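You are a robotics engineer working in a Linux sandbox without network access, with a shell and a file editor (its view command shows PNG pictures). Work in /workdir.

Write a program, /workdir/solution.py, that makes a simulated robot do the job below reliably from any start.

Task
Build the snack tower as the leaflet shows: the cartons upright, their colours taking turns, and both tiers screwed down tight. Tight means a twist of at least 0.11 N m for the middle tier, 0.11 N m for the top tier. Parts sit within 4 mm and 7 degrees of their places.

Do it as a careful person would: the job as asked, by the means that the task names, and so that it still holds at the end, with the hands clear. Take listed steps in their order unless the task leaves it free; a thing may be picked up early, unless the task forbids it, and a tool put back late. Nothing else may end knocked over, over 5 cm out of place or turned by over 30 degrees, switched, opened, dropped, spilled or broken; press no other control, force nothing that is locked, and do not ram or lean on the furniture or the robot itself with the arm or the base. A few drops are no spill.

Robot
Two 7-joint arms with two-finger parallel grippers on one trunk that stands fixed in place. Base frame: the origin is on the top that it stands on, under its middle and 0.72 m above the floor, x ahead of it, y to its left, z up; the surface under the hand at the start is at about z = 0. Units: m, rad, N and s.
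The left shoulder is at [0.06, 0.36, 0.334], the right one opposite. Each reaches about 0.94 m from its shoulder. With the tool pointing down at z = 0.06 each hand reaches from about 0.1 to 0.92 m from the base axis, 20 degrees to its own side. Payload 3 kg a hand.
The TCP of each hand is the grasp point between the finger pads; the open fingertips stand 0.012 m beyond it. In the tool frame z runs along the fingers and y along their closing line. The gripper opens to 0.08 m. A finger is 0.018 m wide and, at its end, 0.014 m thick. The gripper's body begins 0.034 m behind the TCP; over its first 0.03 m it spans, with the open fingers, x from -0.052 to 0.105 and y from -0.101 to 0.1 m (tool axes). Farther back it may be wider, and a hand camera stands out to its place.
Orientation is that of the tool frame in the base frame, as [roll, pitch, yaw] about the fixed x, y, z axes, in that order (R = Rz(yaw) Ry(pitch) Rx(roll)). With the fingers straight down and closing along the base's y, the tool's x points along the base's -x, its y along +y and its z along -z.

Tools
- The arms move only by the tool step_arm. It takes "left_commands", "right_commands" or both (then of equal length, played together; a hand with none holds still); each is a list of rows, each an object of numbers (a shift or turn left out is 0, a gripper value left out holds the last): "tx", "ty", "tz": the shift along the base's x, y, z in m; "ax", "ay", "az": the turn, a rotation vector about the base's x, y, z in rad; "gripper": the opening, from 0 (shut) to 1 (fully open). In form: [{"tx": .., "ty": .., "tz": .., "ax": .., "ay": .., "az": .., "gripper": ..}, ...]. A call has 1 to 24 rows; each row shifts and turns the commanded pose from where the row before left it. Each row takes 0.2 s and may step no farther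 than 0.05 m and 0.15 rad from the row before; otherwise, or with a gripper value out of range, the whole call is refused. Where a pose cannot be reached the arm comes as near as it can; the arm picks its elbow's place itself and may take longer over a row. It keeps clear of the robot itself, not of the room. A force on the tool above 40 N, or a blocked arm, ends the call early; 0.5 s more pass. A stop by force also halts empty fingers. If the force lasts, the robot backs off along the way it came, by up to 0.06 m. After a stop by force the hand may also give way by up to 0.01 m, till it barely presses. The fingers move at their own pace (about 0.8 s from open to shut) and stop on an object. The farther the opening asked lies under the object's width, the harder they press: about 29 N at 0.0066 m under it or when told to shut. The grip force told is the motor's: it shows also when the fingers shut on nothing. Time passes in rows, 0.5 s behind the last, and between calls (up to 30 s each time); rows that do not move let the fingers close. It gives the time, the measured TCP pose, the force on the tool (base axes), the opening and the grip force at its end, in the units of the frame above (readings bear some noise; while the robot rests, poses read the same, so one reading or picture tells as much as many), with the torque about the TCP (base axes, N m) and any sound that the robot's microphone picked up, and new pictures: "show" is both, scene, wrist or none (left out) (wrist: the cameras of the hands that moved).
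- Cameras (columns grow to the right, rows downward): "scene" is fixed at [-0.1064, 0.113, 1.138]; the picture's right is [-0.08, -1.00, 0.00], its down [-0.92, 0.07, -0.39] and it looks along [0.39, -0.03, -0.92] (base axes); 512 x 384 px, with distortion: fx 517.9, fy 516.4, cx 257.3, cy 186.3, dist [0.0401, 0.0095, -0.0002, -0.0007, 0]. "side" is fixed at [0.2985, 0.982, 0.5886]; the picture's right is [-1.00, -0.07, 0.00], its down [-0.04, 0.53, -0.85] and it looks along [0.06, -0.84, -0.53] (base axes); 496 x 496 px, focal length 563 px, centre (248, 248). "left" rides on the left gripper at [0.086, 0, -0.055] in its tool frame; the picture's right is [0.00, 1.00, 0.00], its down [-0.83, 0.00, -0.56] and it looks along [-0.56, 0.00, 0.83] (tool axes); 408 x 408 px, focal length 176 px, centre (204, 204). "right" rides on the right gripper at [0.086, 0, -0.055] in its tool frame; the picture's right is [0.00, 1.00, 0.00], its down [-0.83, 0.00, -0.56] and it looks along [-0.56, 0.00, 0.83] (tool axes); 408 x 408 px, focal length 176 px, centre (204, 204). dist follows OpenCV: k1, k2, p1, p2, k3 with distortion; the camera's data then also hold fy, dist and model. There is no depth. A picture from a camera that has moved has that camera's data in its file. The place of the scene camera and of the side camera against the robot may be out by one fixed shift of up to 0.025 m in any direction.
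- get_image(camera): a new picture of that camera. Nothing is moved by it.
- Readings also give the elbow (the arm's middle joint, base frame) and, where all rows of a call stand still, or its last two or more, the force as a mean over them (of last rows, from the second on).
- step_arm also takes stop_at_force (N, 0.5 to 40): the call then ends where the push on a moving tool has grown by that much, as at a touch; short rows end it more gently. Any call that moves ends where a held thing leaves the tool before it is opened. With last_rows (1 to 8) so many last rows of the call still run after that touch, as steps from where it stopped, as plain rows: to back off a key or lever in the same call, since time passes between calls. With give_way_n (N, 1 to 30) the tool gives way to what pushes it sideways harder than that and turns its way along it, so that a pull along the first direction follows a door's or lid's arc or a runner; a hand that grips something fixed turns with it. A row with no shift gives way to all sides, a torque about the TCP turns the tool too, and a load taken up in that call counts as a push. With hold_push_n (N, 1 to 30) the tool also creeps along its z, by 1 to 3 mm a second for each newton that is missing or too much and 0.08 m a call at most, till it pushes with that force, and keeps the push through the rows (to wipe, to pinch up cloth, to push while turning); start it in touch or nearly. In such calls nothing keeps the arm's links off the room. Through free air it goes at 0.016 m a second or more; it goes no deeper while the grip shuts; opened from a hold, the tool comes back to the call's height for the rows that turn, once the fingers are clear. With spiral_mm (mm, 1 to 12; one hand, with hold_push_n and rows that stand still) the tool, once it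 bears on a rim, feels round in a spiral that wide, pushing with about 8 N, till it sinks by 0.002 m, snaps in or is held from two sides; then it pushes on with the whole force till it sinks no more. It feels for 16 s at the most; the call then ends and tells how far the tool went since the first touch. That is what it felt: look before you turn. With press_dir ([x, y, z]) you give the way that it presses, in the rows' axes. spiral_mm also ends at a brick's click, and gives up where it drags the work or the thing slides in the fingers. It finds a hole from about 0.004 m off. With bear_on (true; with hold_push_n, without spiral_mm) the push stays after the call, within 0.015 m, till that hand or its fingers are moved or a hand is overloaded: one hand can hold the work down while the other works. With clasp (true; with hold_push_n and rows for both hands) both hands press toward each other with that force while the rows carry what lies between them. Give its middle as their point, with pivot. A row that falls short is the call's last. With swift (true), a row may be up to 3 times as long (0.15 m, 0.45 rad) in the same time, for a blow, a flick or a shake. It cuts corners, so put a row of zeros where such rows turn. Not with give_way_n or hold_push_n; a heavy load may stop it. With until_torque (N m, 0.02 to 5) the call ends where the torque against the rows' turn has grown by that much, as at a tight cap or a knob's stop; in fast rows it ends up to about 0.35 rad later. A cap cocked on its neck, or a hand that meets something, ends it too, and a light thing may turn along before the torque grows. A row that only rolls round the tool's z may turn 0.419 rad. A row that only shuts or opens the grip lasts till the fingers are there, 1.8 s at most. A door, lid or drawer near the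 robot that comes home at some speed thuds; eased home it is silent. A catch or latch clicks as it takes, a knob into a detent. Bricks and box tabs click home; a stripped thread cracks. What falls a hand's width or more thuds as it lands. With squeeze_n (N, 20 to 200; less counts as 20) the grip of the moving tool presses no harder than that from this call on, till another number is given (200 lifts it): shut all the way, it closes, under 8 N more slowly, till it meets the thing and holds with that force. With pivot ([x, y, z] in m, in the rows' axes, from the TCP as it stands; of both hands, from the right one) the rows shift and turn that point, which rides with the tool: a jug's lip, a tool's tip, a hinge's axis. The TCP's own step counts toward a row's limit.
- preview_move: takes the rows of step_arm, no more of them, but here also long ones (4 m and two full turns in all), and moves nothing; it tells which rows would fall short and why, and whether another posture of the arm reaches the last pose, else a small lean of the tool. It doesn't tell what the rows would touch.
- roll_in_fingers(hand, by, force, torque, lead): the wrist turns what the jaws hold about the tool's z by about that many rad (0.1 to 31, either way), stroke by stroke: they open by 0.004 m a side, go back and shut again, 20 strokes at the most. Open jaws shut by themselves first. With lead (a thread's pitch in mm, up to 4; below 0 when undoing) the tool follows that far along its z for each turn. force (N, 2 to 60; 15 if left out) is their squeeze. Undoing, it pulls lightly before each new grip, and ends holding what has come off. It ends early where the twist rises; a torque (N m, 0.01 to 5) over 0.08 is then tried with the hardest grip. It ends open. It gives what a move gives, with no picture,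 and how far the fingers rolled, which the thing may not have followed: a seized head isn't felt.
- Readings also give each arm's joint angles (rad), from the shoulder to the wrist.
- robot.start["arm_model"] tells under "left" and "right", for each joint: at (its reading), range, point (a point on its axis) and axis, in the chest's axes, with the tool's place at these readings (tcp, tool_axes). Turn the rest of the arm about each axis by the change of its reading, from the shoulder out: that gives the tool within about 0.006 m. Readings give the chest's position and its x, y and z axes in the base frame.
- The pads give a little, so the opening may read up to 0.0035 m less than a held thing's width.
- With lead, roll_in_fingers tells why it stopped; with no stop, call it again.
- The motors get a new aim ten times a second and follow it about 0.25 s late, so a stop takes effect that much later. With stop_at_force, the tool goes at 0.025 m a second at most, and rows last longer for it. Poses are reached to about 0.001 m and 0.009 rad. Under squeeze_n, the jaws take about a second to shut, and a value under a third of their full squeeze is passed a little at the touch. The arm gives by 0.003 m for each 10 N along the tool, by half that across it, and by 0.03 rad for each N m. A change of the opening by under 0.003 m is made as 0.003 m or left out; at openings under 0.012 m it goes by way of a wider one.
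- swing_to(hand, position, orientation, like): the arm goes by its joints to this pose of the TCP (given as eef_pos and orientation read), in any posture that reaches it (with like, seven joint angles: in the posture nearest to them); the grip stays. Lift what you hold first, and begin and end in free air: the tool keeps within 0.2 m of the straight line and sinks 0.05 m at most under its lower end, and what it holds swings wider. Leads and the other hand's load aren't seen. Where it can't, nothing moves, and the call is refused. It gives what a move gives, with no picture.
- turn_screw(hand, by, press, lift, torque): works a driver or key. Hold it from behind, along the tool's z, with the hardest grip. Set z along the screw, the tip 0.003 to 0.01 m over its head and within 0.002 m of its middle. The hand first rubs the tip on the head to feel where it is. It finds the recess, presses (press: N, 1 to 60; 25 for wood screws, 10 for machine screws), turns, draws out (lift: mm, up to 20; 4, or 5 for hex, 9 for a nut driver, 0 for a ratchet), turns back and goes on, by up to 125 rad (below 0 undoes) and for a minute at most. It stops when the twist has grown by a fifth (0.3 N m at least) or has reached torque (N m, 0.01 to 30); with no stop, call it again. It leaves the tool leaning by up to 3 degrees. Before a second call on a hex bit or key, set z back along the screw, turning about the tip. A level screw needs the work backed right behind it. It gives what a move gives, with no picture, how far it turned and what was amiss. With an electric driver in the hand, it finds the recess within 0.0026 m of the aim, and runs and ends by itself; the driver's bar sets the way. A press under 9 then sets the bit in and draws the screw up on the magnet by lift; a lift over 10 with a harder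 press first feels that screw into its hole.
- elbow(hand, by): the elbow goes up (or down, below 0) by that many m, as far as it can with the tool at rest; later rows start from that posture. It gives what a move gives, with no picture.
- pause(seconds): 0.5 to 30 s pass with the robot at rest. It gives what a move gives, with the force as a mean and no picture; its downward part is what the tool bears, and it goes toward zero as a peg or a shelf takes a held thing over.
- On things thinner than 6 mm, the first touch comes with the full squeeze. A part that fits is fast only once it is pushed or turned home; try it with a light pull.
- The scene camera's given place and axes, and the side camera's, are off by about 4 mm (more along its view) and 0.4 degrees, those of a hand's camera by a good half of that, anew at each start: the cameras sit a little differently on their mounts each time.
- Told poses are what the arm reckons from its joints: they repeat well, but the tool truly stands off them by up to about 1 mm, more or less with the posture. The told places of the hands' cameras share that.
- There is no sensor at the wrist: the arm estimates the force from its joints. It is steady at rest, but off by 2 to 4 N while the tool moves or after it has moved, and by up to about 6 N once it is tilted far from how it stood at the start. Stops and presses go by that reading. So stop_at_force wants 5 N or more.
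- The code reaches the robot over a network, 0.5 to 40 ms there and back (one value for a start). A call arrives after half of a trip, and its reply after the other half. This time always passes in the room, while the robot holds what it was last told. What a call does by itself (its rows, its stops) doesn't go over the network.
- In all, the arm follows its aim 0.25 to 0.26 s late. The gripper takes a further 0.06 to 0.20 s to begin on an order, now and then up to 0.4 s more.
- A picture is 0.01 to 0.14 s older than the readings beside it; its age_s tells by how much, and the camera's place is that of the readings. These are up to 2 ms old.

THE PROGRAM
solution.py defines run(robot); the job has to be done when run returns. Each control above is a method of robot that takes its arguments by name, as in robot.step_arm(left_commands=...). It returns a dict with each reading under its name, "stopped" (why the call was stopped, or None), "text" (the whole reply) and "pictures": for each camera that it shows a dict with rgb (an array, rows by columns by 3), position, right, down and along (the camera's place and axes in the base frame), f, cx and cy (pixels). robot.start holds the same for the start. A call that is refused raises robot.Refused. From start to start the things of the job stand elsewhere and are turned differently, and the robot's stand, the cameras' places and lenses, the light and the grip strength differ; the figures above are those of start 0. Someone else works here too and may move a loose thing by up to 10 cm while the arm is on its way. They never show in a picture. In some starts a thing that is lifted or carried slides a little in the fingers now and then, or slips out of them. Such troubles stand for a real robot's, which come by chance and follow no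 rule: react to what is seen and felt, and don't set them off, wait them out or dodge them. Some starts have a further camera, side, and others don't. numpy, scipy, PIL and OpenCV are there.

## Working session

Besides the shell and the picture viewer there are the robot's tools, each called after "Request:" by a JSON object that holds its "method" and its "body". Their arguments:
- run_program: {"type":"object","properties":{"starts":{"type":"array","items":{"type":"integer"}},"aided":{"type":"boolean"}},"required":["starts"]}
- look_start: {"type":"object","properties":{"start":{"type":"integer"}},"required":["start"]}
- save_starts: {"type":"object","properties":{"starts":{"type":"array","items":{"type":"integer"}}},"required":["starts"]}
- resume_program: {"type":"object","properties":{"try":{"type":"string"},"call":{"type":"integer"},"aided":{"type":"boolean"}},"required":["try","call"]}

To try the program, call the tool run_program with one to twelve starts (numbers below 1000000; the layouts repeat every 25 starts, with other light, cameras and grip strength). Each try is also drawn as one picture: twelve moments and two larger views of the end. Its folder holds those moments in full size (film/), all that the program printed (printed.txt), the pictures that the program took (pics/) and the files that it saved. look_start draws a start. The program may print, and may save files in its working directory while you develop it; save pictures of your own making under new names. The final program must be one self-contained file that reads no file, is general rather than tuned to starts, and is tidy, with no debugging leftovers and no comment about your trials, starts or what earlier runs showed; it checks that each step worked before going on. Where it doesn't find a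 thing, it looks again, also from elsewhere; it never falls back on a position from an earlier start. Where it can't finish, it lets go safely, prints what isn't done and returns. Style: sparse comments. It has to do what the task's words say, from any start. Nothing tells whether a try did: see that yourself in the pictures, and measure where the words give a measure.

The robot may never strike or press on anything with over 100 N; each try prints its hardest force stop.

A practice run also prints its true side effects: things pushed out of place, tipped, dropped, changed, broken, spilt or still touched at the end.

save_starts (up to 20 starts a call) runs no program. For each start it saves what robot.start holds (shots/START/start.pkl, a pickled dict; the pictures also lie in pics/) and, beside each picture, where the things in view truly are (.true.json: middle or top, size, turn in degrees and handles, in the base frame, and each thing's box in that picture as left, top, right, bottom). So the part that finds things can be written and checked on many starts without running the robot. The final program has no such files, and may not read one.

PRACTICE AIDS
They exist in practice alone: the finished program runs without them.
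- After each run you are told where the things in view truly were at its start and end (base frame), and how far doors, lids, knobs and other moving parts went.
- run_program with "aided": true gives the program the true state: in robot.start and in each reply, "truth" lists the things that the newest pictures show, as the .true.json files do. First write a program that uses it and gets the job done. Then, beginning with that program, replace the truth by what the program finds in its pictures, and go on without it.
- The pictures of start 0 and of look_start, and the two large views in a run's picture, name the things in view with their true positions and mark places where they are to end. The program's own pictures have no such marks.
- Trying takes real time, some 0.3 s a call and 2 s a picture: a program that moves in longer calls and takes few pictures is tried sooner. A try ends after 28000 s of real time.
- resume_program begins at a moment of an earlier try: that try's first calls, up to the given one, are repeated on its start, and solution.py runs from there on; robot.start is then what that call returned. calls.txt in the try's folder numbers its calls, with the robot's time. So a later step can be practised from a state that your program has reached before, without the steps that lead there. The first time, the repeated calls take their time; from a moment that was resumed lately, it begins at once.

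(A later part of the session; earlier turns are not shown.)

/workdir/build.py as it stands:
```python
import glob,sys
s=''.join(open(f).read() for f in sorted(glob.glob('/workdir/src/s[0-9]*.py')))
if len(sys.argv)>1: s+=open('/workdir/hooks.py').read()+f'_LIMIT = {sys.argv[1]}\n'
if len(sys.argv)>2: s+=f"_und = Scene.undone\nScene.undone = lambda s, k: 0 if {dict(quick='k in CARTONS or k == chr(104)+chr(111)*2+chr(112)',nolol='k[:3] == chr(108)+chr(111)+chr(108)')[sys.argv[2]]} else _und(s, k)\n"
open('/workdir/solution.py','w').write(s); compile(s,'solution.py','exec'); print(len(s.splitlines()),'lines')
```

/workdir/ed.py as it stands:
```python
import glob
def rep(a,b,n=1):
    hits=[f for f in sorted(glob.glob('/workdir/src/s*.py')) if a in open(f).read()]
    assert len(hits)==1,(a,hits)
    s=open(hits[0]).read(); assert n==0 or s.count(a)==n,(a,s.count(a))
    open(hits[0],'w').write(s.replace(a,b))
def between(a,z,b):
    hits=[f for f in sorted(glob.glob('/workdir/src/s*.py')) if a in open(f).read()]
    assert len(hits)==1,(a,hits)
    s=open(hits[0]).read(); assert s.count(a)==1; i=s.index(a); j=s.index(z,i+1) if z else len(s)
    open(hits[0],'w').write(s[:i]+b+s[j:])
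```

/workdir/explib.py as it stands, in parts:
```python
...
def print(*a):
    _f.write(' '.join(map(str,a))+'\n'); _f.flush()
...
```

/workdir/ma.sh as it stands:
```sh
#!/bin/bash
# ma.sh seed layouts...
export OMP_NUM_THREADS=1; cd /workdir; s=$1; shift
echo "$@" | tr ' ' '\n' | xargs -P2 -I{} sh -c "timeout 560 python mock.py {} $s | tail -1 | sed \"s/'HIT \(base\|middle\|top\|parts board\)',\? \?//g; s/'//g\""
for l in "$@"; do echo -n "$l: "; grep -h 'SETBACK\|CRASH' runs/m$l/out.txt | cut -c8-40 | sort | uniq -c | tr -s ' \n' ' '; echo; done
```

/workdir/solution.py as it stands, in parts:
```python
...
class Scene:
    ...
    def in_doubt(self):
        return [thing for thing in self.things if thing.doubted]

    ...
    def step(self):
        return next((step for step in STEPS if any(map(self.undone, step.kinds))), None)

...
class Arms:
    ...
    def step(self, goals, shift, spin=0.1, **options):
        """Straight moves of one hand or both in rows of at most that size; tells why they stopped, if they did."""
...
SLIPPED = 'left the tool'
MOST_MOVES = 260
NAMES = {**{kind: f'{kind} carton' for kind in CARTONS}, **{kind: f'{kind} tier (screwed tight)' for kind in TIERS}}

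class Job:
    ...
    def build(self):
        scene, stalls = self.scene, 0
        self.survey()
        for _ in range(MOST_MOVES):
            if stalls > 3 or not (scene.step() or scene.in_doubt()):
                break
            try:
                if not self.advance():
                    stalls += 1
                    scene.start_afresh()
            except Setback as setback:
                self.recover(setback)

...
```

```bash
cd /workdir && sed -n 265,545p src/s7*
```

```text
                free &= (apart != 0) & ((kind not in CARTONS) | (apart % 2 == (thing.kind != kind)))
            if (kind, thing.kind) == ('hoop', 'red'):
                free &= apart % 2 == 0
        return seats[free]

    def try_seat(self, thing):
        for seat in self.free_seats(thing.kind):
            error = inv(seat) @ thing.T
            turned = thing.kind in CARTONS and abs(error[1, 0]) > 0.11
            high = error[2, 3] - 0.005 * (thing.kind in TIERS)
            shift, slant = (0.007, 15 * DEG) if thing.kind == 'lollipop' else (0.0045, 6 * DEG)
            if norm(pos(error)[:2]) < shift and -0.008 < high < 0.004 and lean(error) < slant and not turned:
                sway = at(*pos(error)[:2] * (thing.kind == 'lollipop'))
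                thing.seated, thing.T = True, seat @ sway @ rz(heading(error) * (thing.kind not in CARTONS))

    # Choosing a move

    def station(self, thing, grasps, poses, plays, costs=0.0, without=()):
        return Station(thing.kind, grasps, poses, self.obstacles(thing, *without), plays, costs, self.mishaps)

    def source(self, thing, T=None, without=()):
        T = thing.T if T is None else T
        if thing.kind == 'lollipop':
            return self.station(thing, lollipop_grasps(T, self.ground, self.solids(thing, *without)),
                                T[None], PICK_PLAY, without=without)
        return self.station(thing, GRASPS[thing.kind], alike(thing.kind, T), PICK_PLAY, without=without)

    def grasp_cost(self, thing, T=None, without=(), most=7):
        source = self.source(thing, T, without)
        move = best_move(thing, source, source, most)
        return move.cost if move else np.inf

    def to_seat(self, thing, source, most=np.inf):
        seats = self.free_seats(thing.kind)
        seats = seats[clearance(moved(thing.shape.solids, seats), self.solids(thing, *self.tower())) > 0.001]
        if STEP_OF[thing.kind] is not self.step() or not len(seats):
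            return None
        G, poses = source.grasps['T'], alike(thing.kind, raised(seats, STEP_OF[thing.kind].release))
        if thing.kind in TIERS:
            costs = np.where(G[:, 2, 2] < -0.997, 0, np.inf)
        elif thing.kind == 'lollipop':
            # A hand keeps to its own side and begins with the far hole.
            leftward = poses[:, 1, :3] @ G[:, :3, 2].T + 100 * (poses[:, 1, 3:] - poses[:, 1, 3].mean())
            costs = np.where(unsure(source.grasps), np.inf, [leftward - leftward.min(), leftward.max() - leftward])
        else:
            # The foot has to show in the hand's camera.
            costs = 2 * np.maximum(G[:, 2, 0], 0) + np.where(G[:, 2, 0] > 0.6, np.inf, 0)
        move = best_move(thing, source, self.station(thing, source.grasps, poses, PUT_PLAY, costs), most)
        return move and move._replace(purpose='seat')

    def regrip(self, tier):
        grasps = GRASPS[tier.kind][GRASPS[tier.kind]['T'][:, 2, 2] < -0.997]
        station = self.station(tier, grasps, alike(tier.kind, tier.T), PICK_PLAY)
        move = best_move(tier, station, station)
        return move and move._replace(purpose='tighten')

    def free_spots(self, thing, count=7):
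        span = 0.05 if thing.kind == 'lollipop' else thing.shape.radius
        spots = np.stack(mesh(np.arange(0.22, 0.6, 0.02),
                              self.left_edge() - np.arange(0.12, TABLE_WIDTH - 0.15, 0.02), [0]), 1)
        heights = self.ground(spots[:, None] + (span + 0.004) * around(12)[:, :3, 0])
        spots = (spots + heights[:, :1] * UP)[np.ptp(heights, axis=1) == 0]
        others = self.obstacles(thing, *self.of('parts board', 'carton board', 'side table'))[1:]
        room = clearance(moved(drum(span, 0, 0.12), at(*spots.T)), others, 0.09)
        radius = np.min([norm((spots - pos(T))[:, :2]) for T in SHOULDER.values()], 0)
        costs = 15 * (0.09 - room) + norm(spots - pos(thing.T)) + 10 * np.maximum(0.33 - radius, 0)
        costs, chosen = costs + 50 * (room < 0.005), []
        for k in np.argsort(costs):
            if len(chosen) < count and (norm(spots[chosen] - spots[k]) > 0.09).all():
                chosen.append(k)
        return spots[chosen], np.where(costs < 50, costs, np.inf)[chosen]

    def rests(self, thing, grasps, upright=False):
        """A station of poses at free spots; lying ones cost more where the hand can't lean over their top end."""
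        stances = [np.eye(4)]
        if thing.kind in CARTONS:
            stances += [] if upright else list(rx(np.pi / 2) @ around(4))
            stances = [raised(T, np.abs(T[2, :3]) @ CARTONS[thing.kind] / 2) for T in stances]
        if thing.kind == 'lollipop':
            rolls = rz(np.arctan2(thing.T[2, 1], -thing.T[2, 0])) @ around(36 if len(grasps) < 3 else 1)
            stances = [at(0.02, 0, HEAD + drop) @ ry(82.2 * DEG) @ roll for drop in (0, 0.003) for roll in rolls]
        spots, costs = self.free_spots(thing)
        poses = (at(*spots.T)[:, None, None] @ around(12)[:, None] @ np.array(stances)).reshape(-1, 4, 4)
        leaning = at(*pos(poses).T) @ rz(pointing(poses)) @ at(0.03, 0, 0.03) @ ry(0.8) @ DOWN
        hemmed_in = clearance(moved(join(SHUT_HAND[6:], ball((0, 0, -0.24), 0.1)), leaning),
                              self.obstacles(thing)) < 0.003
        reach = np.min([np.abs(norm(pos(leaning @ inv(FLANGE) - T)) - 0.5) for T in SHOULDER.values()], 0)
        costs = np.repeat(costs, 12 * len(stances))
        costs = costs + (lean(poses) > 1) * (3 + 4 * hemmed_in + 15 * np.maximum(reach - 0.1, 0))
        return self.station(thing, grasps, poses, PUT_PLAY, costs[:, None])

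    def aside(self, thing, source):
        """A move to a free spot, if possible to one from which the thing can go on toward its seat."""
        target, moves = self.rests(thing, source.grasps), []
        while len(moves) < 6 and (move := best_move(thing, source, target)):
            onward = self.source(thing, move.end.T)
            if STEP_OF[thing.kind] is not self.step() or self.to_seat(thing, onward, 4.5):
                return move
            moves.append((move, onward))
            target.ban(move.end.T)
        for move, onward in moves:
            if best_move(thing, onward, self.rests(thing, onward.grasps, upright=True)):
                return move
        return moves[0][0] if moves else None

    def turn(self, carton):
        """Fingers set askew round a carton, which turn it to suit the hand as they shut."""
        found, grasps = [], GRASPS[carton.kind]
        for T, angle in itertools.product(alike(carton.kind, carton.T), np.array([12, -12, 24, -24, 34, -34]) * DEG):
            tools = T @ grasps['T']
            about = at(*pos(tools).T) @ rz(angle) @ at(*-pos(tools).T)
            askew = grasps.copy()
            askew['T'] = inv(carton.T) @ about @ tools
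            askew['spare'], askew['cost'] = 0.039 * abs(angle), grasps['cost'] + abs(angle)
            fingers = hand_at(askew['T'], askew['width'] + askew['spare'] + 2 * PUSH_PLAY[0])
            room = clearance(moved(carton.shape.solids, raised(inv(about) @ T, 0.002)), self.obstacles(carton))
            found.append(askew[(np.abs(tools[:, 2, 1]) < 0.2) & (room > -0.003)
                               & (clearance(fingers, carton.shape.solids) > 0.002)])
        station = self.station(carton, np.concatenate(found), carton.T[None], PUSH_PLAY)
        move = best_move(carton, station, station, 9) if len(station.grasps) else None
        return move and move._replace(purpose='turn')

    def way_to_room(self, thing):
        """Places round a thing, and from each how far it would have to slide to where a hand fits over it."""
        reach, solids = np.arange(-50, 51) * 0.005, join(self.obstacles(thing), *FOOT.values())
        shifts = at(*mesh(reach, reach))
        free = clearance(moved(thing.solids[:1], raised(shifts, 0.002)), solids, 0.001) > -0.003
        places, source = pos(shifts @ thing.T), self.source(thing)
        tools = (source.poses[:, None] @ source.grasps['T']).reshape(-1, 4, 4)
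        grasps = np.tile(source.grasps, len(source.poses))
        off_shoulders = np.all([norm(places - pos(T)) > 0.39 for T in SHOULDER.values()], 0)
        tried = free & (np.arange(len(free)) % 8 == 0) & off_shoulders
        left = np.full(len(free), 0.4)
        for k in np.argsort(grasps['cost'] + 100 * grasps['spare'] + 10 * tools[:, 2, 2] - 100 * tools[:, 2, 3])[:8]:
            hands = hand_at(shifts[tried] @ tools[k], np.full(tried.sum(), grasps['width'][k] + 0.008))
            left[np.flatnonzero(tried)[clearance(hands, solids, 0.003) > 0.002]] = 0
        steps = -0.005 * np.hypot(*np.mgrid[-1:2, -1:2])
        for _ in range(80):
            left = np.where(free, ndimage.grey_erosion(left.reshape(len(reach), -1), structure=steps).ravel(), 0.4)
        return places[free], left[free]

    def push(self, thing):
        """A straight push with shut fingers to where the thing is easier to grasp, or on the way there."""
        best, lengths = Move(thing, None, None, 25), np.arange(1, 21) * 0.01
        places, left = self.way_to_room(thing)
        fans = (rz(pointing(thing.T)) @ around(24))[:, None] @ rz(np.array([0, 3, -3, 6, -6]) * DEG)
        for fan in fans[5:20] if thing.kind == 'lollipop' else fans:
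            poses = fan[:, None] @ at(lengths) @ inv(fan)[:, None] @ thing.T
            room = np.array([clearance(moved(thing.shape.solids[:1], raised(T, 0.002)), self.obstacles(thing))
                             for T in poses])
            runs = np.cumprod(room > -np.minimum(0.05 * lengths, 0.003) - 0.001, 1).sum(1)
            way, poses = fan[runs.argmax()], poses[runs.argmax()]
            stops = [k for k in (2, 4, 7, 11, 15, 19) if k < runs.max()]
            pushers = pusher_poses(thing, way, self.ground(pos(thing.T))) if stops else []
            source = len(pushers) and self.station(thing, pushers, thing.T[None], PUSH_PLAY)
            if not source or not best_move(thing, source, source):
                continue
            for k in stops:
                move = best_move(thing, source, self.station(thing, pushers, poses[k:k + 1], PUSH_PLAY),
                                 best.cost - 15 * lengths[k])
                space = move and source.spaces[HANDS.index(move.end.hand)]
                if move and space.line(move.start.q, move.end.tool, SHUT_HAND) is not None:
                    cost = move.cost + 15 * lengths[k] + 60 * max(self.outlying(poses[k]) - self.outlying(thing.T), 0)
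                    cost += sum(1.5 * np.exp(-(norm(pos(poses[k] - T)) / 0.04) ** 2) for T in self.dead_ends)
                    further = left[norm(places - pos(poses[k])).argmin()]
                    cost += min(self.grasp_cost(thing, poses[k], most=min(7, best.cost - cost)), 8 + 30 * further)
                    best = min(best, move._replace(cost=cost, purpose='push'), key=lambda move: move.cost)
        return best if best.start else None

    def roll(self, lollipop):
        """A stroke over the head that rolls it round the stick's end, toward where it is easier to grasp."""
        T, best = lollipop.T, Move(lollipop, None, None, 30)
        end = at(*pos(T @ at(z=-STICK)))
        for sense in (1, -1):
            way = rz(pointing(T) + sense * 96 * DEG)
            poses, to_go = end @ rz(sense * 0.11 * np.arange(1, 15)) @ inv(end) @ T, np.inf
            room = clearance(moved(lollipop.shape.solids[:1], raised(poses, 0.003)), self.obstacles(lollipop))
            for k, rolled in enumerate(poses[np.minimum.accumulate(room) > -0.001][1::2]):
                lying = raised(rolled, self.ground(pos(rolled)) + HEAD - rolled[2, 3])
                to_go = min(to_go, 1.5 * k + self.grasp_cost(lollipop, lying, most=min(7, to_go - 1.5 * k)))
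            for slant in np.array([0, 15, -15, 30, -30, 40, 52]) * DEG:
                rollers, extra = roller_poses(T, way @ ry(slant)), to_go + 4 * abs(slant)
                strokes = at(*pos(way @ ry(slant / 2) @ at([0, 0.03])).T)
                ends = [self.station(lollipop, rollers, stroke @ T[None], PUSH_PLAY) for stroke in strokes]
                if move := best_move(lollipop, *ends, best.cost - extra):
                    best = move._replace(cost=move.cost + extra, purpose='roll')
        return best if best.start else None

    def drag(self, carton):
        """A stroke that presses on a lying carton and draws it toward the freest side."""
        solids, top = join(self.obstacles(carton), *FOOT.values()), extent(carton.solids, UP[None, None])[0, 0]
        probes = moved(ball((0.05, 0, 0.15), 0), at(*pos(carton.T)) @ around(12))
        way = around(12)[np.argmax(clearance(probes, solids[1:], 0.3) - [self.outlying(T) for T in probes['T'][:, 0]])]
        rim = nearest_in(carton.solids, pos(carton.T)[None] + 0.04 * way[:3, 0])[0] - pos(carton.T)
        pressers = presser_poses(carton, pos(carton.T) + rim - 0.006 * unit(rim) + top * UP)
        ends = [self.station(carton, pressers, at(*length * way[:3, 0]) @ carton.T[None], PUSH_PLAY)
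                for length in (0, 0.045)]
        move = best_move(carton, *ends, 9) if top < 0.013 else None
        return move and move._replace(purpose='roll')

    def way_out(self, lollipop):
        """A frame on the ground under a lollipop's stick, its x across the stick and toward the freer side."""
        T, spot = lollipop.T, pos(lollipop.T @ at(z=-0.032))
        ways = at(*spot[:2], self.ground(spot)) @ rz(pointing(T) + np.array([100, -100]) * DEG)
        return ways[clearance(moved(ball((0.05, 0, 0.05), 0), ways),
                              join(self.obstacles(lollipop), *FOOT.values()), 0.1).argmax()]

    def rake(self, lollipop):
        """A move that sets another lollipop's stick behind this one's, where the fingers can't get."""
        over, beside = mesh(np.arange(0, 46, 15) * DEG, np.arange(-30, 31, 15) * DEG)
        poses = alike('lollipop',
                      self.way_out(lollipop) @ at(-0.008 - 0.01 * over, 0, 0.002) @ ry(over) @ rx(beside) @ at(z=STICK))
        moves = []
        for other in [other for other in self.of('lollipop') if other is not lollipop]:
            source = self.source(other)
            blocked_poses = clearance(moved(other.shape.solids, raised(poses, 0.002)), self.solids(other)) < 0.001
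            costs = np.where(blocked_poses[:, None] | unsure(source.grasps),
                             np.inf, lean(poses)[:, None] + 2 * other.seated)
            moves.append(best_move(other, source, self.station(other, source.grasps, poses, PUT_PLAY, costs)))
        move = min(filter(None, moves), key=lambda move: move.cost, default=None)
        return move and move._replace(purpose='rake', stroke=0.055 * self.way_out(lollipop)[:3, 0])

    def burden(self, thing):
        """How much of the other loose things lies or leans on this one."""
        others = [other for other in self.loose() if other is not thing]
        covered = clearance(moved(thing.shape.solids, raised(thing.T, np.array([0.01, 0.03]))),
                            solids_of(others)).min() < -0.003
        slanted = [other for other in others if other.kind in CARTONS and np.abs(other.T[2, :3]).max() < 0.99]
        return 9 * covered + 2 * (clearance(thing.solids[None], solids_of(slanted))[0] < 0.003)

    def next_move(self):
        due = sorted(self.due(), key=self.burden)
        if due[0].seated:
            return self.regrip(due[0])
        sources = {thing: self.source(thing) for thing in due}
        moves = [self.to_seat(thing, sources[thing]) for thing in due]
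        best = min(filter(None, moves), default=None,
                   key=lambda move: move.cost + self.burden(move.thing) - 1.5 * (lean(move.thing.T) > 0.5))
        if best and best.cost + self.burden(best.thing) < 6.5:
            return best
        for thing in due:
            if self.burden(thing) < 9 and np.isfinite(self.grasp_cost(thing)) and thing.times_set_aside < 2:
                if move := self.aside(thing, sources[thing]):
                    return move
        if best and (best.cost < 11 or np.isfinite(self.grasp_cost(best.thing))):
            return best
        return next(filter(None, map(self.make_room, due)), best)

    def make_room(self, thing):
        """A move that frees a thing: of a neighbour if one is in the way, else of the thing where it lies."""
        def clear_away(others):
            return next(filter(None, (self.aside(other, self.source(other)) for other in others)), None)

        hemmed_in = self.burden(thing) >= 9 or not np.isfinite(self.grasp_cost(thing))
        around_it = thing.solids if hemmed_in else solids_of(self.tower())
        gaps = {other: clearance(around_it[None], other.solids, 0.1)[0] for other in self.loose() if other is not thing}
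        near = [other for other in sorted(gaps, key=gaps.get) if gaps[other] < 0.1 and other.times_set_aside < 3]
        move = None
        if np.isfinite(self.grasp_cost(thing, without=near)):
            move = clear_away(sorted(near, key=lambda other: np.isinf(self.grasp_cost(thing, without=[other]))))
        if hemmed_in and thing.kind == 'lollipop' and thing.T[2, 3] < 0.04:
            move = move or self.roll(thing)
            move = move or np.isfinite(self.grasp_cost(thing, most=10)) and clear_away([thing]) or self.rake(thing)
        if hemmed_in:
            move = move or clear_away(other for other in near if gaps[other] < 0.02)
            move = move or thing.kind in CARTONS and self.turn(thing)
        if hemmed_in and not move:
            push = self.push(thing)
            if not push or push.cost > 10:
                move = clear_away(near)
            if thing.kind in CARTONS and (not push or self.outlying(push.end.T) > self.outlying(thing.T)):
                move = move or self.drag(thing)
            move = move or push
        return move or clear_away([thing])
```

```bash
cd /workdir && for d in runs/03[2-5]_start*; do python - "$d" <<'EOF'
import sys,re
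d=sys.argv[1]
try: L=open(d+'/out.txt').read().split('\n')
except: sys.exit()
t=0;moves=[];n=0
for l in L:
    m=re.match(r'\s+(\d+)\s+(\d+) ',l)
    if m: t=int(m.group(1))
    if l.startswith('MOVE'): moves.append((t,l.split()[1]))
seat=[0]+[x for x,p in moves if p=='seat']+[t]
print(d[5:],t,len(moves),max(b-a for a,b in zip(seat,seat[1:])),[l[-30:] for l in L if l.startswith('END')],end=' | ')
EOF
echo; done; sed -n 1,110p src/s8*
```

```text
032_start15 0 0 0 [] | 
034_start15 0 0 0 [] | 
035_start146 0 26 0 [", 'lollipop'] real 2315 cpu 89"] | 
035_start147 0 18 0 ["hoop', 'top'] real 1787 cpu 76"] | 
035_start151 0 36 0 [" 'lollipop'] real 2406 cpu 105"] | 
035_start153 0 20 0 [", 'lollipop'] real 1904 cpu 70"] | 
035_start154 0 24 0 [", 'lollipop'] real 1988 cpu 76"] | 
035_start156 0 31 0 [", 'lollipop'] real 2339 cpu 93"] | 
035_start159 0 161 0 ["ed', 'red'] real 5429 cpu 2020"] | 
035_start165 0 60 0 [" 'lollipop'] real 4291 cpu 225"] | 
035_start166 0 27 0 [" 'lollipop'] real 2175 cpu 110"] | 
035_start170 0 20 0 [", 'lollipop'] real 1737 cpu 72"] | 
035_start172 0 17 0 ["pop', 'hoop'] real 1641 cpu 61"] | 
035_start174 0 23 0 [", 'lollipop'] real 1960 cpu 82"] | 


# ---------------------------------------------------------------- driving the robot

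class Setback(Exception):
    """A step went otherwise than planned; the job goes on from what is seen next."""


class Refusal(Setback):
    """A move could not be made."""


class Arms:
    def __init__(self, robot):
        self.robot, self.reading = robot, dict(robot.start)
        self.bias = {hand: np.zeros(6) for hand in HANDS}
        self.skew = {hand: np.eye(4) for hand in HANDS}

    def call(self, name, **arguments):
        try:
            reply = getattr(self.robot, name)(**arguments)
        except self.robot.Refused as refusal:
            raise Refusal(f'{name} was refused: {refusal}') from None
        self.reading.update(reply)
        return reply.get('stopped')

    def play(self, hand, rows, **options):
        return self.call('step_arm', **{f'{hand}_commands': rows}, **options)

    def q(self, hand):
        return np.array(self.reading[f'{hand}_joint angles'])

    def width(self, hand):
        return self.reading[f'{hand}_width']

    def told(self, hand):
        roll, pitch, yaw = self.reading[f'{hand}_orientation']
        return at(*self.reading[f'{hand}_eef_pos']) @ rz(yaw) @ ry(pitch) @ rx(roll)

    def tool(self, hand):
        """The tool's pose as its camera's data have it."""
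        return nudged(self.told(hand), self.bias[hand])

    def picture(self, hand):
        self.call('get_image', camera=hand)
        picture, other = self.reading['pictures'][hand], OTHER[hand]
        blockers = join(moved(grown(hand_solids(self.width(hand))[:6], 0.002), self.tool(hand)), BARE_FEET,
                        arm_solids(other, self.q(other)[None], hand_solids(self.width(other)))[0])
        view = View(picture, blockers, self.skew[hand])
        self.bias[hand] = offset(view.tool, self.told(hand))
        return picture, view

    def step(self, goals, shift, spin=0.1, **options):
        """Straight moves of one hand or both in rows of at most that size; tells why they stopped, if they did."""
        ways = {hand: offset(goal, self.tool(hand)) for hand, goal in goals.items()}
        count = max(int(max(norm(way[:3]) / shift, norm(way[3:]) / spin)) + 1 for way in ways.values())
        for left in range(count, 0, -24):
            rows = {f'{hand}_commands': [row(way / count)] * min(left, 24) for hand, way in ways.items()}
            if stopped := self.call('step_arm', **rows, **options):
                return stopped
        return None

    def feel(self, hand, start, goal, force=6.0):
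        """Gets onto the line between two poses and creeps along it till its end or a touch; gives the way left."""
        way, direction = offset(goal, self.tool(hand)), unit(pos(goal - start))
        along = np.r_[direction * (way[:3] @ direction), 0, 0, 0]
        count = int(np.clip(norm(along) / 0.0028 + 1, 1, 22))
        rows = [row((way - along) / 2)] * 2 + [row(along / count)] * count
        self.play(hand, rows, stop_at_force=force)
        return pos(goal - self.tool(hand)) @ direction

    def grip(self, hand, width, squeeze=20):
        if width == 0 or abs(width - self.width(hand)) > 0.001:
            self.play(hand, [{'gripper': float(np.clip(width / 0.08, 0, 1))}], squeeze_n=squeeze)

    def swing(self, hand, q, start=None):
        """Goes to a posture by the joints, in pieces that stay near a straight line and that the robot accepts."""
        start = self.q(hand) if start is None else start
        if np.abs(q - self.q(hand)).max() < 0.004:
            return None
        path = pos(tool_at(hand, np.linspace(start, q, 13)))
        bulge, sag = norm(path - np.linspace(path[0], path[-1], 13)).max(), path[::12, 2].min() - path[:, 2].min()
        if bulge < 0.15 and sag < 0.035:
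            with contextlib.suppress(Refusal):
                return self.swing_at_once(hand, q)
        if np.abs(q - start).max() < 0.25:
            return self.arrive(hand, tool_at(hand, q), self.step({hand: tool_at(hand, q)}, 0.012))
        self.swing(hand, (start + q) / 2, start)
        return self.swing(hand, q, (start + q) / 2)

    def swing_at_once(self, hand, q):
        T = nudged(tool_at(hand, q), -self.bias[hand])
        angles = np.array([np.arctan2(T[2, 1], T[2, 2]), -np.arcsin(np.clip(T[2, 0], -1, 1)), heading(T)])
        stopped = self.call('swing_to', hand=hand, position=pos(T).tolist(),
                            orientation=angles.tolist(), like=q.tolist())
        self.arrive(hand, tool_at(hand, q), stopped)

    def arrive(self, hand, T, stopped):
        if stopped:
            raise Setback(stopped)
        if norm(pos(T - self.tool(hand))) > 0.01:
            raise Refusal('a swing fell short')


def row(step):
    return dict(zip(('tx', 'ty', 'tz', 'ax', 'ay', 'az'), map(float, step)))
```

```bash
cd /workdir && tail -3 runs/035_start165/out.txt | cut -c1-200; ls runs/035_start165; for d in runs/03[0-5]_start*; do echo -n "${d:5} $(tail -1 $d/calls.txt | cut -c1-40) | "; done; cat hooks.py | head -120
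```

```text
   1611 2740.0 swin r dq 0.01 e(-0.4 0.2 -0.2) q[-0.  -0.6  0.   1.8  0.   1.6  0.3] z686.2 w30.9 
   1612 2743.6 swin l dq 0.01 e(0.3 0.0 -0.0) q[-0.  -0.6  0.   1.8  0.   1.6  0.3] z685.6 w79.6 
END ['base', 'middle', 'top', 'teal', 'teal', 'red', 'red', 'pink', 'pink', 'yellow', 'yellow', 'lollipop', 'teal', 'red', 'hoop', 'lollipop', 'lollipop'] real 4291 cpu 225
calls.txt
end.pkl
f102.pkl
f107.pkl
f115.pkl
f12.pkl
f120.pkl
f125.pkl
f130.pkl
f142.pkl
f147.pkl
f152.pkl
f157.pkl
f162.pkl
f167.pkl
f172.pkl
f177.pkl
f182.pkl
f187.pkl
f192.pkl
f197.pkl
f202.pkl
f207.pkl
f212.pkl
f217.pkl
f222.pkl
f245.pkl
f325.pkl
f341.pkl
f361.pkl
f368.pkl
f387.pkl
f392.pkl
f397.pkl
f45.pkl
f67.pkl
f72.pkl
f77.pkl
f82.pkl
f87.pkl
f92.pkl
f97.pkl
film
film.png
out.txt
pics
printed.txt
s100.pkl
s101.pkl
s102.pkl
s103.pkl
s104.pkl
s105.pkl
s106.pkl
s107.pkl
s108.pkl
s109.pkl
s110.pkl
s111.pkl
s112.pkl
s113.pkl
s114.pkl
s115.pkl
s116.pkl
s117.pkl
s118.pkl
s119.pkl
s120.pkl
s121.pkl
s122.pkl
s123.pkl
s124.pkl
s125.pkl
s126.pkl
s127.pkl
s128.pkl
s129.pkl
s13.pkl
s130.pkl
s131.pkl
s132.pkl
s133.pkl
s134.pkl
s135.pkl
s136.pkl
s137.pkl
s138.pkl
s139.pkl
s14.pkl
s140.pkl
s141.pkl
s142.pkl
s143.pkl
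s144.pkl
s145.pkl
s146.pkl
s147.pkl
s148.pkl
s149.pkl
s15.pkl
s150.pkl
s151.pkl
s152.pkl
s153.pkl
s154.pkl
s155.pkl
s156.pkl
s157.pkl
s158.pkl
s159.pkl
s16.pkl
s160.pkl
s161.pkl
s162.pkl
s163.pkl
s164.pkl
s165.pkl
s166.pkl
s167.pkl
s168.pkl
s169.pkl
s17.pkl
s170.pkl
s171.pkl
s172.pkl
s173.pkl
s174.pkl
s175.pkl
s176.pkl
s177.pkl
s178.pkl
s179.pkl
s18.pkl
s180.pkl
s181.pkl
s182.pkl
s183.pkl
s184.pkl
s185.pkl
s186.pkl
s187.pkl
s188.pkl
s189.pkl
s19.pkl
s190.pkl
s191.pkl
s192.pkl
s193.pkl
s194.pkl
s195.pkl
s196.pkl
s197.pkl
s198.pkl
s199.pkl
s20.pkl
s200.pkl
s201.pkl
s202.pkl
s203.pkl
s204.pkl
s205.pkl
s206.pkl
s207.pkl
s208.pkl
s209.pkl
s21.pkl
s210.pkl
s211.pkl
s212.pkl
s213.pkl
s214.pkl
s215.pkl
s216.pkl
s217.pkl
s218.pkl
s219.pkl
s22.pkl
s220.pkl
s221.pkl
s222.pkl
s223.pkl
s224.pkl
s225.pkl
s226.pkl
s227.pkl
s228.pkl
s229.pkl
s23.pkl
s230.pkl
s231.pkl
s232.pkl
s233.pkl
s234.pkl
s235.pkl
s236.pkl
s237.pkl
s238.pkl
s239.pkl
s24.pkl
s240.pkl
s241.pkl
s242.pkl
s243.pkl
s244.pkl
s245.pkl
s246.pkl
s247.pkl
s248.pkl
s249.pkl
s25.pkl
s250.pkl
s251.pkl
s253.pkl
s254.pkl
s255.pkl
s256.pkl
s257.pkl
s258.pkl
s259.pkl
s26.pkl
s260.pkl
s261.pkl
s262.pkl
s263.pkl
s264.pkl
s265.pkl
s266.pkl
s267.pkl
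s268.pkl
s269.pkl
s27.pkl
s270.pkl
s271.pkl
s272.pkl
s273.pkl
s274.pkl
s275.pkl
s276.pkl
s277.pkl
s278.pkl
s279.pkl
s28.pkl
s280.pkl
s281.pkl
s282.pkl
s283.pkl
s284.pkl
s285.pkl
s286.pkl
s287.pkl
s288.pkl
s289.pkl
s29.pkl
s290.pkl
s291.pkl
s292.pkl
s293.pkl
s294.pkl
s295.pkl
s297.pkl
s298.pkl
s299.pkl
s30.pkl
s300.pkl
s301.pkl
s302.pkl
s303.pkl
s304.pkl
s305.pkl
s306.pkl
s307.pkl
s308.pkl
s309.pkl
s31.pkl
s310.pkl
s311.pkl
s312.pkl
s313.pkl
s314.pkl
s315.pkl
s316.pkl
s317.pkl
s318.pkl
s319.pkl
s32.pkl
s320.pkl
s321.pkl
s322.pkl
s323.pkl
s324.pkl
s325.pkl
s326.pkl
s327.pkl
s328.pkl
s329.pkl
s33.pkl
s330.pkl
s331.pkl
s332.pkl
s333.pkl
s334.pkl
s335.pkl
s336.pkl
s337.pkl
s338.pkl
s339.pkl
s34.pkl
s340.pkl
s341.pkl
s342.pkl
s343.pkl
s344.pkl
s345.pkl
s346.pkl
s347.pkl
s348.pkl
s349.pkl
s35.pkl
s350.pkl
s351.pkl
s352.pkl
s353.pkl
s354.pkl
s355.pkl
s356.pkl
s357.pkl
s358.pkl
s359.pkl
s36.pkl
s360.pkl
s361.pkl
s362.pkl
s363.pkl
s364.pkl
s365.pkl
s366.pkl
s367.pkl
s368.pkl
s369.pkl
s37.pkl
s370.pkl
s371.pkl
s372.pkl
s373.pkl
s374.pkl
s375.pkl
s376.pkl
s377.pkl
s378.pkl
s379.pkl
s38.pkl
s380.pkl
s381.pkl
s382.pkl
s383.pkl
s384.pkl
s385.pkl
s386.pkl
s387.pkl
s388.pkl
s389.pkl
s39.pkl
s390.pkl
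s391.pkl
s392.pkl
s393.pkl
s394.pkl
s395.pkl
s396.pkl
s397.pkl
s398.pkl
s399.pkl
s40.pkl
s400.pkl
s401.pkl
s402.pkl
s403.pkl
s404.pkl
s405.pkl
s406.pkl
s407.pkl
s408.pkl
s409.pkl
s41.pkl
s410.pkl
s411.pkl
s412.pkl
s413.pkl
s414.pkl
s42.pkl
s43.pkl
s44.pkl
s45.pkl
s46.pkl
s47.pkl
s48.pkl
s49.pkl
s50.pkl
s51.pkl
s52.pkl
s53.pkl
s54.pkl
s55.pkl
s56.pkl
s57.pkl
s58.pkl
s59.pkl
s60.pkl
s61.pkl
s62.pkl
s63.pkl
s64.pkl
s65.pkl
s66.pkl
s67.pkl
s68.pkl
s69.pkl
s70.pkl
s71.pkl
s72.pkl
s73.pkl
s74.pkl
s75.pkl
s76.pkl
s77.pkl
s78.pkl
s79.pkl
s80.pkl
s81.pkl
s82.pkl
s83.pkl
s84.pkl
s85.pkl
s86.pkl
s87.pkl
s88.pkl
s89.pkl
s90.pkl
s91.pkl
s92.pkl
s93.pkl
s94.pkl
s95.pkl
s96.pkl
s97.pkl
s98.pkl
s99.pkl
solution.py
v1.pkl
v10.pkl
v100.pkl
v101.pkl
v102.pkl
v103.pkl
v104.pkl
v105.pkl
v106.pkl
v107.pkl
v108.pkl
v109.pkl
v11.pkl
v110.pkl
v111.pkl
v112.pkl
v113.pkl
v114.pkl
v115.pkl
v116.pkl
v117.pkl
v118.pkl
v119.pkl
v12.pkl
v120.pkl
v121.pkl
v122.pkl
v123.pkl
v124.pkl
v125.pkl
v126.pkl
v127.pkl
v128.pkl
v129.pkl
v13.pkl
v130.pkl
v131.pkl
v132.pkl
v133.pkl
v134.pkl
v135.pkl
v136.pkl
v137.pkl
v138.pkl
v139.pkl
v14.pkl
v140.pkl
v141.pkl
v142.pkl
v143.pkl
v144.pkl
v145.pkl
v146.pkl
v147.pkl
v148.pkl
v149.pkl
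v15.pkl
v150.pkl
v151.pkl
v152.pkl
v153.pkl
v154.pkl
v155.pkl
v156.pkl
v157.pkl
v158.pkl
v159.pkl
v16.pkl
v160.pkl
v161.pkl
v162.pkl
v163.pkl
v164.pkl
v165.pkl
v166.pkl
v167.pkl
v168.pkl
v169.pkl
v17.pkl
v170.pkl
v171.pkl
v172.pkl
v173.pkl
v174.pkl
v175.pkl
v176.pkl
v177.pkl
v178.pkl
v179.pkl
v18.pkl
v180.pkl
v181.pkl
v182.pkl
v183.pkl
v184.pkl
v185.pkl
v186.pkl
v187.pkl
v188.pkl
v189.pkl
v19.pkl
v190.pkl
v191.pkl
v192.pkl
v193.pkl
v194.pkl
v195.pkl
v196.pkl
v197.pkl
v198.pkl
v199.pkl
v2.pkl
v20.pkl
v200.pkl
v201.pkl
v202.pkl
v203.pkl
v204.pkl
v205.pkl
v206.pkl
v207.pkl
v208.pkl
v209.pkl
v21.pkl
v210.pkl
v211.pkl
v212.pkl
v213.pkl
v214.pkl
v215.pkl
v216.pkl
v217.pkl
v218.pkl
v219.pkl
v22.pkl
v220.pkl
v221.pkl
v222.pkl
v223.pkl
v224.pkl
v225.pkl
v226.pkl
v227.pkl
v228.pkl
v229.pkl
v23.pkl
v230.pkl
v231.pkl
v232.pkl
v233.pkl
v234.pkl
v235.pkl
v236.pkl
v237.pkl
v238.pkl
v239.pkl
v24.pkl
v240.pkl
v241.pkl
v242.pkl
v243.pkl
v244.pkl
v245.pkl
v246.pkl
v247.pkl
v248.pkl
v249.pkl
v25.pkl
v250.pkl
v251.pkl
v252.pkl
v253.pkl
v254.pkl
v255.pkl
v256.pkl
v257.pkl
v258.pkl
v259.pkl
v26.pkl
v260.pkl
v261.pkl
v262.pkl
v263.pkl
v264.pkl
v265.pkl
v266.pkl
v267.pkl
v268.pkl
v269.pkl
v27.pkl
v270.pkl
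v271.pkl
v272.pkl
v273.pkl
v274.pkl
v275.pkl
v276.pkl
v277.pkl
v278.pkl
v279.pkl
v28.pkl
v280.pkl
v281.pkl
v282.pkl
v283.pkl
v284.pkl
v285.pkl
v286.pkl
v287.pkl
v288.pkl
v289.pkl
v29.pkl
v290.pkl
v291.pkl
v292.pkl
v293.pkl
v294.pkl
v295.pkl
v296.pkl
v297.pkl
v298.pkl
v299.pkl
v3.pkl
v30.pkl
v300.pkl
v301.pkl
v302.pkl
v303.pkl
v304.pkl
v305.pkl
v306.pkl
v307.pkl
v308.pkl
v309.pkl
v31.pkl
v310.pkl
v311.pkl
v312.pkl
v313.pkl
v314.pkl
v315.pkl
v316.pkl
v317.pkl
v318.pkl
v319.pkl
v32.pkl
v320.pkl
v321.pkl
v322.pkl
v323.pkl
v324.pkl
v325.pkl
v326.pkl
v327.pkl
v328.pkl
v329.pkl
v33.pkl
v330.pkl
v331.pkl
v332.pkl
v333.pkl
v334.pkl
v335.pkl
v336.pkl
v337.pkl
v338.pkl
v339.pkl
v34.pkl
v340.pkl
v341.pkl
v342.pkl
v343.pkl
v344.pkl
v345.pkl
v346.pkl
v347.pkl
v348.pkl
v349.pkl
v35.pkl
v350.pkl
v351.pkl
v352.pkl
v353.pkl
v354.pkl
v355.pkl
v356.pkl
v357.pkl
v358.pkl
v359.pkl
v36.pkl
v360.pkl
v361.pkl
v362.pkl
v363.pkl
v364.pkl
v365.pkl
v366.pkl
v367.pkl
v368.pkl
v369.pkl
v37.pkl
v370.pkl
v371.pkl
v372.pkl
v373.pkl
v374.pkl
v375.pkl
v376.pkl
v377.pkl
v378.pkl
v379.pkl
v38.pkl
v380.pkl
v381.pkl
v382.pkl
v383.pkl
v384.pkl
v385.pkl
v386.pkl
v387.pkl
v388.pkl
v389.pkl
v39.pkl
v390.pkl
v391.pkl
v392.pkl
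v393.pkl
v394.pkl
v395.pkl
v396.pkl
v397.pkl
v398.pkl
v399.pkl
v4.pkl
v40.pkl
v400.pkl
v401.pkl
v402.pkl
v403.pkl
v404.pkl
v405.pkl
v406.pkl
v407.pkl
v408.pkl
v409.pkl
v41.pkl
v410.pkl
v411.pkl
v412.pkl
v413.pkl
v414.pkl
v42.pkl
v43.pkl
v44.pkl
v45.pkl
v46.pkl
v47.pkl
v48.pkl
v49.pkl
v5.pkl
v50.pkl
v51.pkl
v52.pkl
v53.pkl
v54.pkl
v55.pkl
v56.pkl
v57.pkl
v58.pkl
v59.pkl
v6.pkl
v60.pkl
v61.pkl
v62.pkl
v63.pkl
v64.pkl
v65.pkl
v66.pkl
v67.pkl
v68.pkl
v69.pkl
v7.pkl
v70.pkl
v71.pkl
v72.pkl
v73.pkl
v74.pkl
v75.pkl
v76.pkl
v77.pkl
v78.pkl
v79.pkl
v8.pkl
v80.pkl
v81.pkl
v82.pkl
v83.pkl
v84.pkl
v85.pkl
v86.pkl
v87.pkl
v88.pkl
v89.pkl
v9.pkl
v90.pkl
v91.pkl
v92.pkl
v93.pkl
v94.pkl
v95.pkl
v96.pkl
v97.pkl
v98.pkl
v99.pkl
030_start35 804 1253.6 s swing_to | 030_start38 771 1190.1 s swing_to | 030_start42 744 1171.4 s swing_to | 030_start43 692 1094.8 s swing_to | 030_start44 571 858.5 s swing_to | 030_start45 898 1452.0 s swing_to | 030_start48 648 984.5 s swing_to | 030_start53 949 1636.3 s swing_to | 030_start54 820 1257.5 s swing_to | 030_start56 987 1611.7 s swing_to | 030_start59 767 1215.2 s swing_to | 030_start71 1678 3126.0 s swing_to | 031_start125 679 997.5 s swing_to | 031_start126 244 414.0 s swing_to | 031_start127 654 988.1 s swing_to | 031_start130 653 990.6 s swing_to | 031_start132 700 1102.1 s swing_to | 031_start133 583 918.5 s swing_to | 031_start136 785 1228.6 s swing_to | 031_start137 662 1036.9 s swing_to | 031_start139 547 837.8 s swing_to | 031_start140 1317 2233.1 s swing_to | 031_start141 671 1019.6 s swing_to | 031_start149 539 943.2 s swing_to | 032_start15 23 36.7 s swing_to | 034_start15 59 110.7 s swing_to | 035_start146 852 1310.6 s swing_to | 035_start147 579 915.7 s swing_to | 035_start151 884 1470.0 s swing_to | 035_start153 658 1012.5 s swing_to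 | 035_start154 674 1052.2 s swing_to | 035_start156 848 1300.5 s swing_to | 035_start159 992 3238.0 s step_arm | 035_start165 1612 2743.6 s swing_to | 035_start166 755 1201.7 s swing_to | 035_start170 617 929.6 s swing_to | 035_start172 549 836.5 s swing_to | 035_start174 676 1068.7 s swing_to | 

# ---- development hooks
import os as _os, time as _time, pickle as _pickle, traceback as _tb
np.set_printoptions(precision=4, suppress=True, linewidth=200)
_f = open('out.txt', 'w'); _J = []; _N = [0, 0]; _T0 = _time.time()
def _log(*a):
    _f.write(' '.join(map(str, a)) + '\n'); _f.flush()
def _mm(v): return '(' + ' '.join(f'{x*1000:.1f}' for x in v[:3]) + ('|' + ' '.join(f'{x/DEG:.1f}' for x in v[3:]) if len(v) > 3 else '') + ')'
def _centre(t): return apply(t.T, np.array([{'base': (0, 0, .062), 'middle': (0, 0, .039), 'top': (0, 0, .0175), 'hoop': (0, -.0066, .011), 'lollipop': (0, 0, -.0275)}.get(t.kind, (0, 0, 0))], float))[0]
def _err(t):
    c = [g for g in (_J[0].arms.reading.get('truth') or []) if t.kind in g['name'] and 'centre' in g]
    if not c: return ''
    g = min(c, key=lambda g: norm(_centre(t) - g['centre'])); return f"err{_mm(_centre(t) - g['centre'])} tilt {lean(t.T)/DEG:.1f}/{g.get('tilt')}"
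def _wrap(cls, name, before=None, after=None):
    old = getattr(cls, name)
    def new(self, *a, **k):
        t0 = _time.process_time(); m = before(self, *a, **k) if before else None
        r = old(self, *a, **k)
        if after: after(self, r, m, _time.process_time() - t0, *a, **k)
        return r
    setattr(cls, name, new)
def _call(self, r, m, dt, name, **k):
    _N[0] += 1; R = self.reading
    if name == 'get_image': return
    h = k.get('hand') or ('left' if 'left_commands' in k else 'right')
    if name == 'swing_to': x = f"dq {np.abs(self.q(h) - k['like']).max():.2f} e{_mm(pos(self.told(h)) - k['position'])} q{self.q(h).round(1)}"
    elif name == 'step_arm':
        rows = k[h + '_commands']; w = np.array([sum(r_.get(n, 0) for r_ in rows) for n in ('tx', 'ty', 'tz', 'ax', 'ay', 'az')])
        x = f"n{len(rows)} " + (f"g{rows[0]['gripper']*80:.1f}" if 'gripper' in rows[0] else f"by{_mm(w)}") + f" e{_mm(offset(self.told(h), nudged(m[h], w)))} F{R[h + '_ft_force']} Tz {R[h + '_torque'][2]}"
    else: x = str(k)
    _log(f"   {_N[0]} {R['time_s']} {name[:4]} {h[0]} {x} z{R[h+'_eef_pos'][2]*1000:.1f} w{self.width(h)*1000:.1f}", ('STOP ' + r[10:70]) if r else '')
_c0 = Arms.call
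def _c1(self, name, **k):
    try: return _c0(self, name, **k)
    except Refusal as e: _log('   REFUSED', np.round(k.get('like', 0), 2), str(e)[22:200]); raise
Arms.call = _c1
_wrap(Arms, 'call', lambda s, *a, **k: {h: s.told(h) for h in HANDS}, _call)
def _pic(self, r, m, dt, hand):
    _N[1] += 1; r[1].n = _N[1]; r[1].truth = self.reading.get('truth')
    _pickle.dump(dict(pic=r[0], hand=hand, state={k: v for k, v in self.reading.items() if k != 'pictures'}, blockers=r[1].blockers, skew=self.skew[hand]), open(f'v{_N[1]}.pkl', 'wb'))
_wrap(Arms, 'picture', None, _pic)
def _snap(tag):
    j = _J[0]
    _pickle.dump(dict(things=[dict({k: v for k, v in vars(t).items() if k not in ('views', 'shape')}, views=[v.n for v in t.views], held=t is j.held) for t in j.scene.things], skew=j.arms.skew, hold=j.hold, grasp=j.grasp, hand=j.hand, mishaps=j.scene.mishaps, far_edge=j.scene.far_edge or .735, q={h: j.arms.q(h) for h in HANDS}), open(f'{tag}.pkl', 'wb'))
def _look(self, r, m, dt, target=None, hand=None):
    o = [f'  look v{r.n} {dt:.1f}s']
    if self.held: o.append(f"hold q{self.held.quality:.2f} {_mm(offset(self.hold @ self.grasp['T'], np.eye(4)))} {_err(self.held)};")
    if target: o.append(f"{target.kind} q{target.quality:.2f} d{_mm(offset(target.T, m))} {_err(target)};")
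    o += [f'DOUBT {t.kind}{pos(t.T).round(2)}' for t in self.scene.things if t.doubted]
    _log(*o); _snap(f's{r.n}')
_wrap(Job, 'look', lambda s, target=None, hand=None: target and target.T, _look)
def _mv(m): return 'None' if not m else f"{m.purpose} {m.thing.kind}{pos(m.thing.T).round(3)} lean {lean(m.thing.T)/DEG:.0f} -> {pos(m.end.T).round(3)} lean {lean(m.end.T)/DEG:.0f} {m.end.hand} cost {m.cost:.1f} w{m.end.grasp['width']*1000:.0f} tilt " + (f"{180-lean(m.start.tool)/DEG:.0f}/" if not isinstance(m.start, InHand) else '') + f"{180-lean(m.end.tool)/DEG:.0f}"
_wrap(Scene, 'next_move', None, lambda s, r, m, dt: _log('MOVE', _mv(r), f'[{dt:.1f}s] real {_time.time()-_T0:.0f}'))
_wrap(Job, 'plan_put', None, lambda s, r, m, dt, *a, **k: _log(' PUT', _mv(r), f'[{dt:.1f}s]'))
_wrap(Scene, 'find_missing', lambda s, *a, **k: list(s.things), lambda s, r, m, dt, *a, **k: (_log(f' FOUND [{dt:.1f}s]', *[f'{t.kind}{pos(t.T).round(2)} q{t.quality:.2f}' + ' seated' * t.seated for t in s.things if t not in m], 'missing', s.missing()), _snap(f'f{_N[1]}')))
_wrap(Scene, 'try_seat', lambda s, t: t.T, lambda s, r, m, dt, t: t.seated and _log(' SEATED', t.kind, _mm(offset(m, t.T))))
_fhl = fit_held_lollipop
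def fit_held_lollipop(T, v, b):
    F = _fhl(T, v, b); R = F.T; s = _J[0]; s.held.T = R; t = s.arms.reading.get('truth'); s.arms.reading['truth'] = v[-1].truth
    _log(f"  stick {[x.n for x in v + b]} d{_mm(offset(R, T))} q{F.quality:.2f} tip{_mm(pos((R - T) @ at(z=-STICK)))} shifts {[_mm(pos(x.T - x.tool @ MOUNT @ s.arms.skew[OTHER[s.hand]])) for x in v]} {_err(s.held)}"); [_snap(f's{x.n}') for x in v]; s.arms.reading['truth'] = t
    return F
_adv = Job.advance
def _advance(self):
    if _os.path.exists('/workdir/STOP') or _time.time() - _T0 > _LIMIT: raise RuntimeError('dev time limit')
    try: return _adv(self)
    except Setback as e: _log('SETBACK', e); raise
_bld = Job.build
def _build(self):
    try: _bld(self)
    except Exception: _log('CRASH', _tb.format_exc()); raise
Job.build = _build
Job.advance = _advance
_wrap(Job, '__init__', lambda s, r: _J.append(s))
_run = run
def run(robot):
    try: _run(robot)
    except Exception: _log('CRASH', _tb.format_exc()); print('CRASH', _tb.format_exc()[-300:])
    _snap('end'); _log('END', [t.kind for t in _J[0].scene.tower()], f'real {_time.time()-_T0:.0f} cpu {_time.process_time():.0f}')
def _restore(robot, run, tag):
    j = Job(robot); d = _pickle.load(open(f'/workdir/runs/{run}/{tag}.pkl', 'rb'))
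    for t in d['things']:
        th = Thing(t['kind'], t['T']); th.__dict__.update({k: v for k, v in t.items() if k != 'held'}); th.tight |= th.kind not in TIERS; th.views = []; j.scene.things.append(th)
        if t['held']: j.held = th
    j.scene.far_edge = d.get('far_edge', .735); j.arms.skew, j.hold, j.settled_hold, j.grasp, j.hand = d['skew'], d['hold'], d['hold'], d['grasp'], d['hand']
    for h in HANDS: j.arms.picture(h)
    return j
def _tr(j, name): return [(t['centre'], t.get('tilt'), t.get('yaw'), t.get('foot_top_z')) for t in j.arms.reading['truth'] if name in t['name']]
_hop = Job.hop
def _hop1(self, q):
    n = _N[0]; old = Arms.swing; used = []
    Arms.swing = lambda s, *a, **k: (used.append(1), old(s, *a, **k))[1]
    try: _hop(self, q)
    finally:
        Arms.swing = old
        if not used: _log('  STRAIGHT hop')
Job.hop = _hop1
```

```bash
cd /workdir && sed -n 1,14p src/s9*; cat > e1.py <<'EOF'
from ed import *
rep("MOST_MOVES = 260\n","MOST_MOVES, MOST_SECONDS = 260, 4000\n")
rep("if stalls > 3 or not (scene.step() or scene.in_doubt()):","if stalls > 3 or self.arms.reading['time_s'] > MOST_SECONDS or not (scene.step() or scene.in_doubt()):")
EOF
python e1.py; grep -n "time_s" mock.py; export OMP_NUM_THREADS=1; timeout 400 ./ma.sh 1 6 20; python build.py; ls STOP; md5sum solution.py
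```

```text
# ---------------------------------------------------------------- the job

# Places over the table (x, y, z, yaw and tilt in degrees) from which both hands take their first look.
SURVEY = {'left': [(0.36, 0.52, 0.25, -25, 15), (0.48, 0.45, 0.27, -100, 15), (0.46, 0.27, 0.27, -170, 8),
                   (0.38, 0.33, 0.25, -85, 25), (0.32, 0.17, 0.25, 0, 17), (0.45, 0.10, 0.27, 70, 17)],
          'right': [(0.33, -0.02, 0.25, 20, 15), (0.46, -0.10, 0.27, 95, 15), (0.45, -0.22, 0.27, 165, 5),
                    (0.42, -0.28, 0.27, 90, 0), (0.39, -0.30, 0.25, 5, 17), (0.36, -0.31, 0.23, -60, 25)]}
# How freely things other than cartons turn about the tool's axes between the pads.
SWAY = {'hoop': (0.05, 0.08, 0.03), 'middle': (0.02, 0.1, 0.2), 'top': (0.02, 0.1, 0.2)}
# The hoop's way over the cartons, far side first: its middle's shift from the hand, its rise and its dip.
HOOKING = ((0.016, 0.03, 12), (0.016, 0, 12), (0.004, 0, 12), (0, 0, 5), (0, -0.006, 3))
THREAD_TURN, TWIST = 6 * np.pi, 0.3
18:        s.t+=1; r=dict(time_s=s.t,stopped=stopped,text='',truth=[dict(name=t.kind,centre=_centre(t),tilt=round(lean(t.T)/DEG)) for t in s.w.things])
20 1 left: [] turned [19, 19] calls 624 setbacks 4 aside 9 push 0 [moved pink, slip red, FELL red, slid pink, slip lollipop, FELL lollipop, HIT red, HIT hoop, HIT lollipop] 125s
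6 1 left: [] turned [19, 19] calls 775 setbacks 18 aside 10 push 0 [HIT lollipop, HIT carton board, slid teal, HIT pink, moved lollipop, slip lollipop, FELL lollipop] 220s
6:  15 the grasp missed 2 the held thing left the tool 1 things are not where they were 
20:  3 the held thing left the tool 1 things are not where they were 
2659 lines
74abad179d4e30f4d7088173bf6729a4  solution.py
ls: cannot access 'STOP': No such file or directory
```

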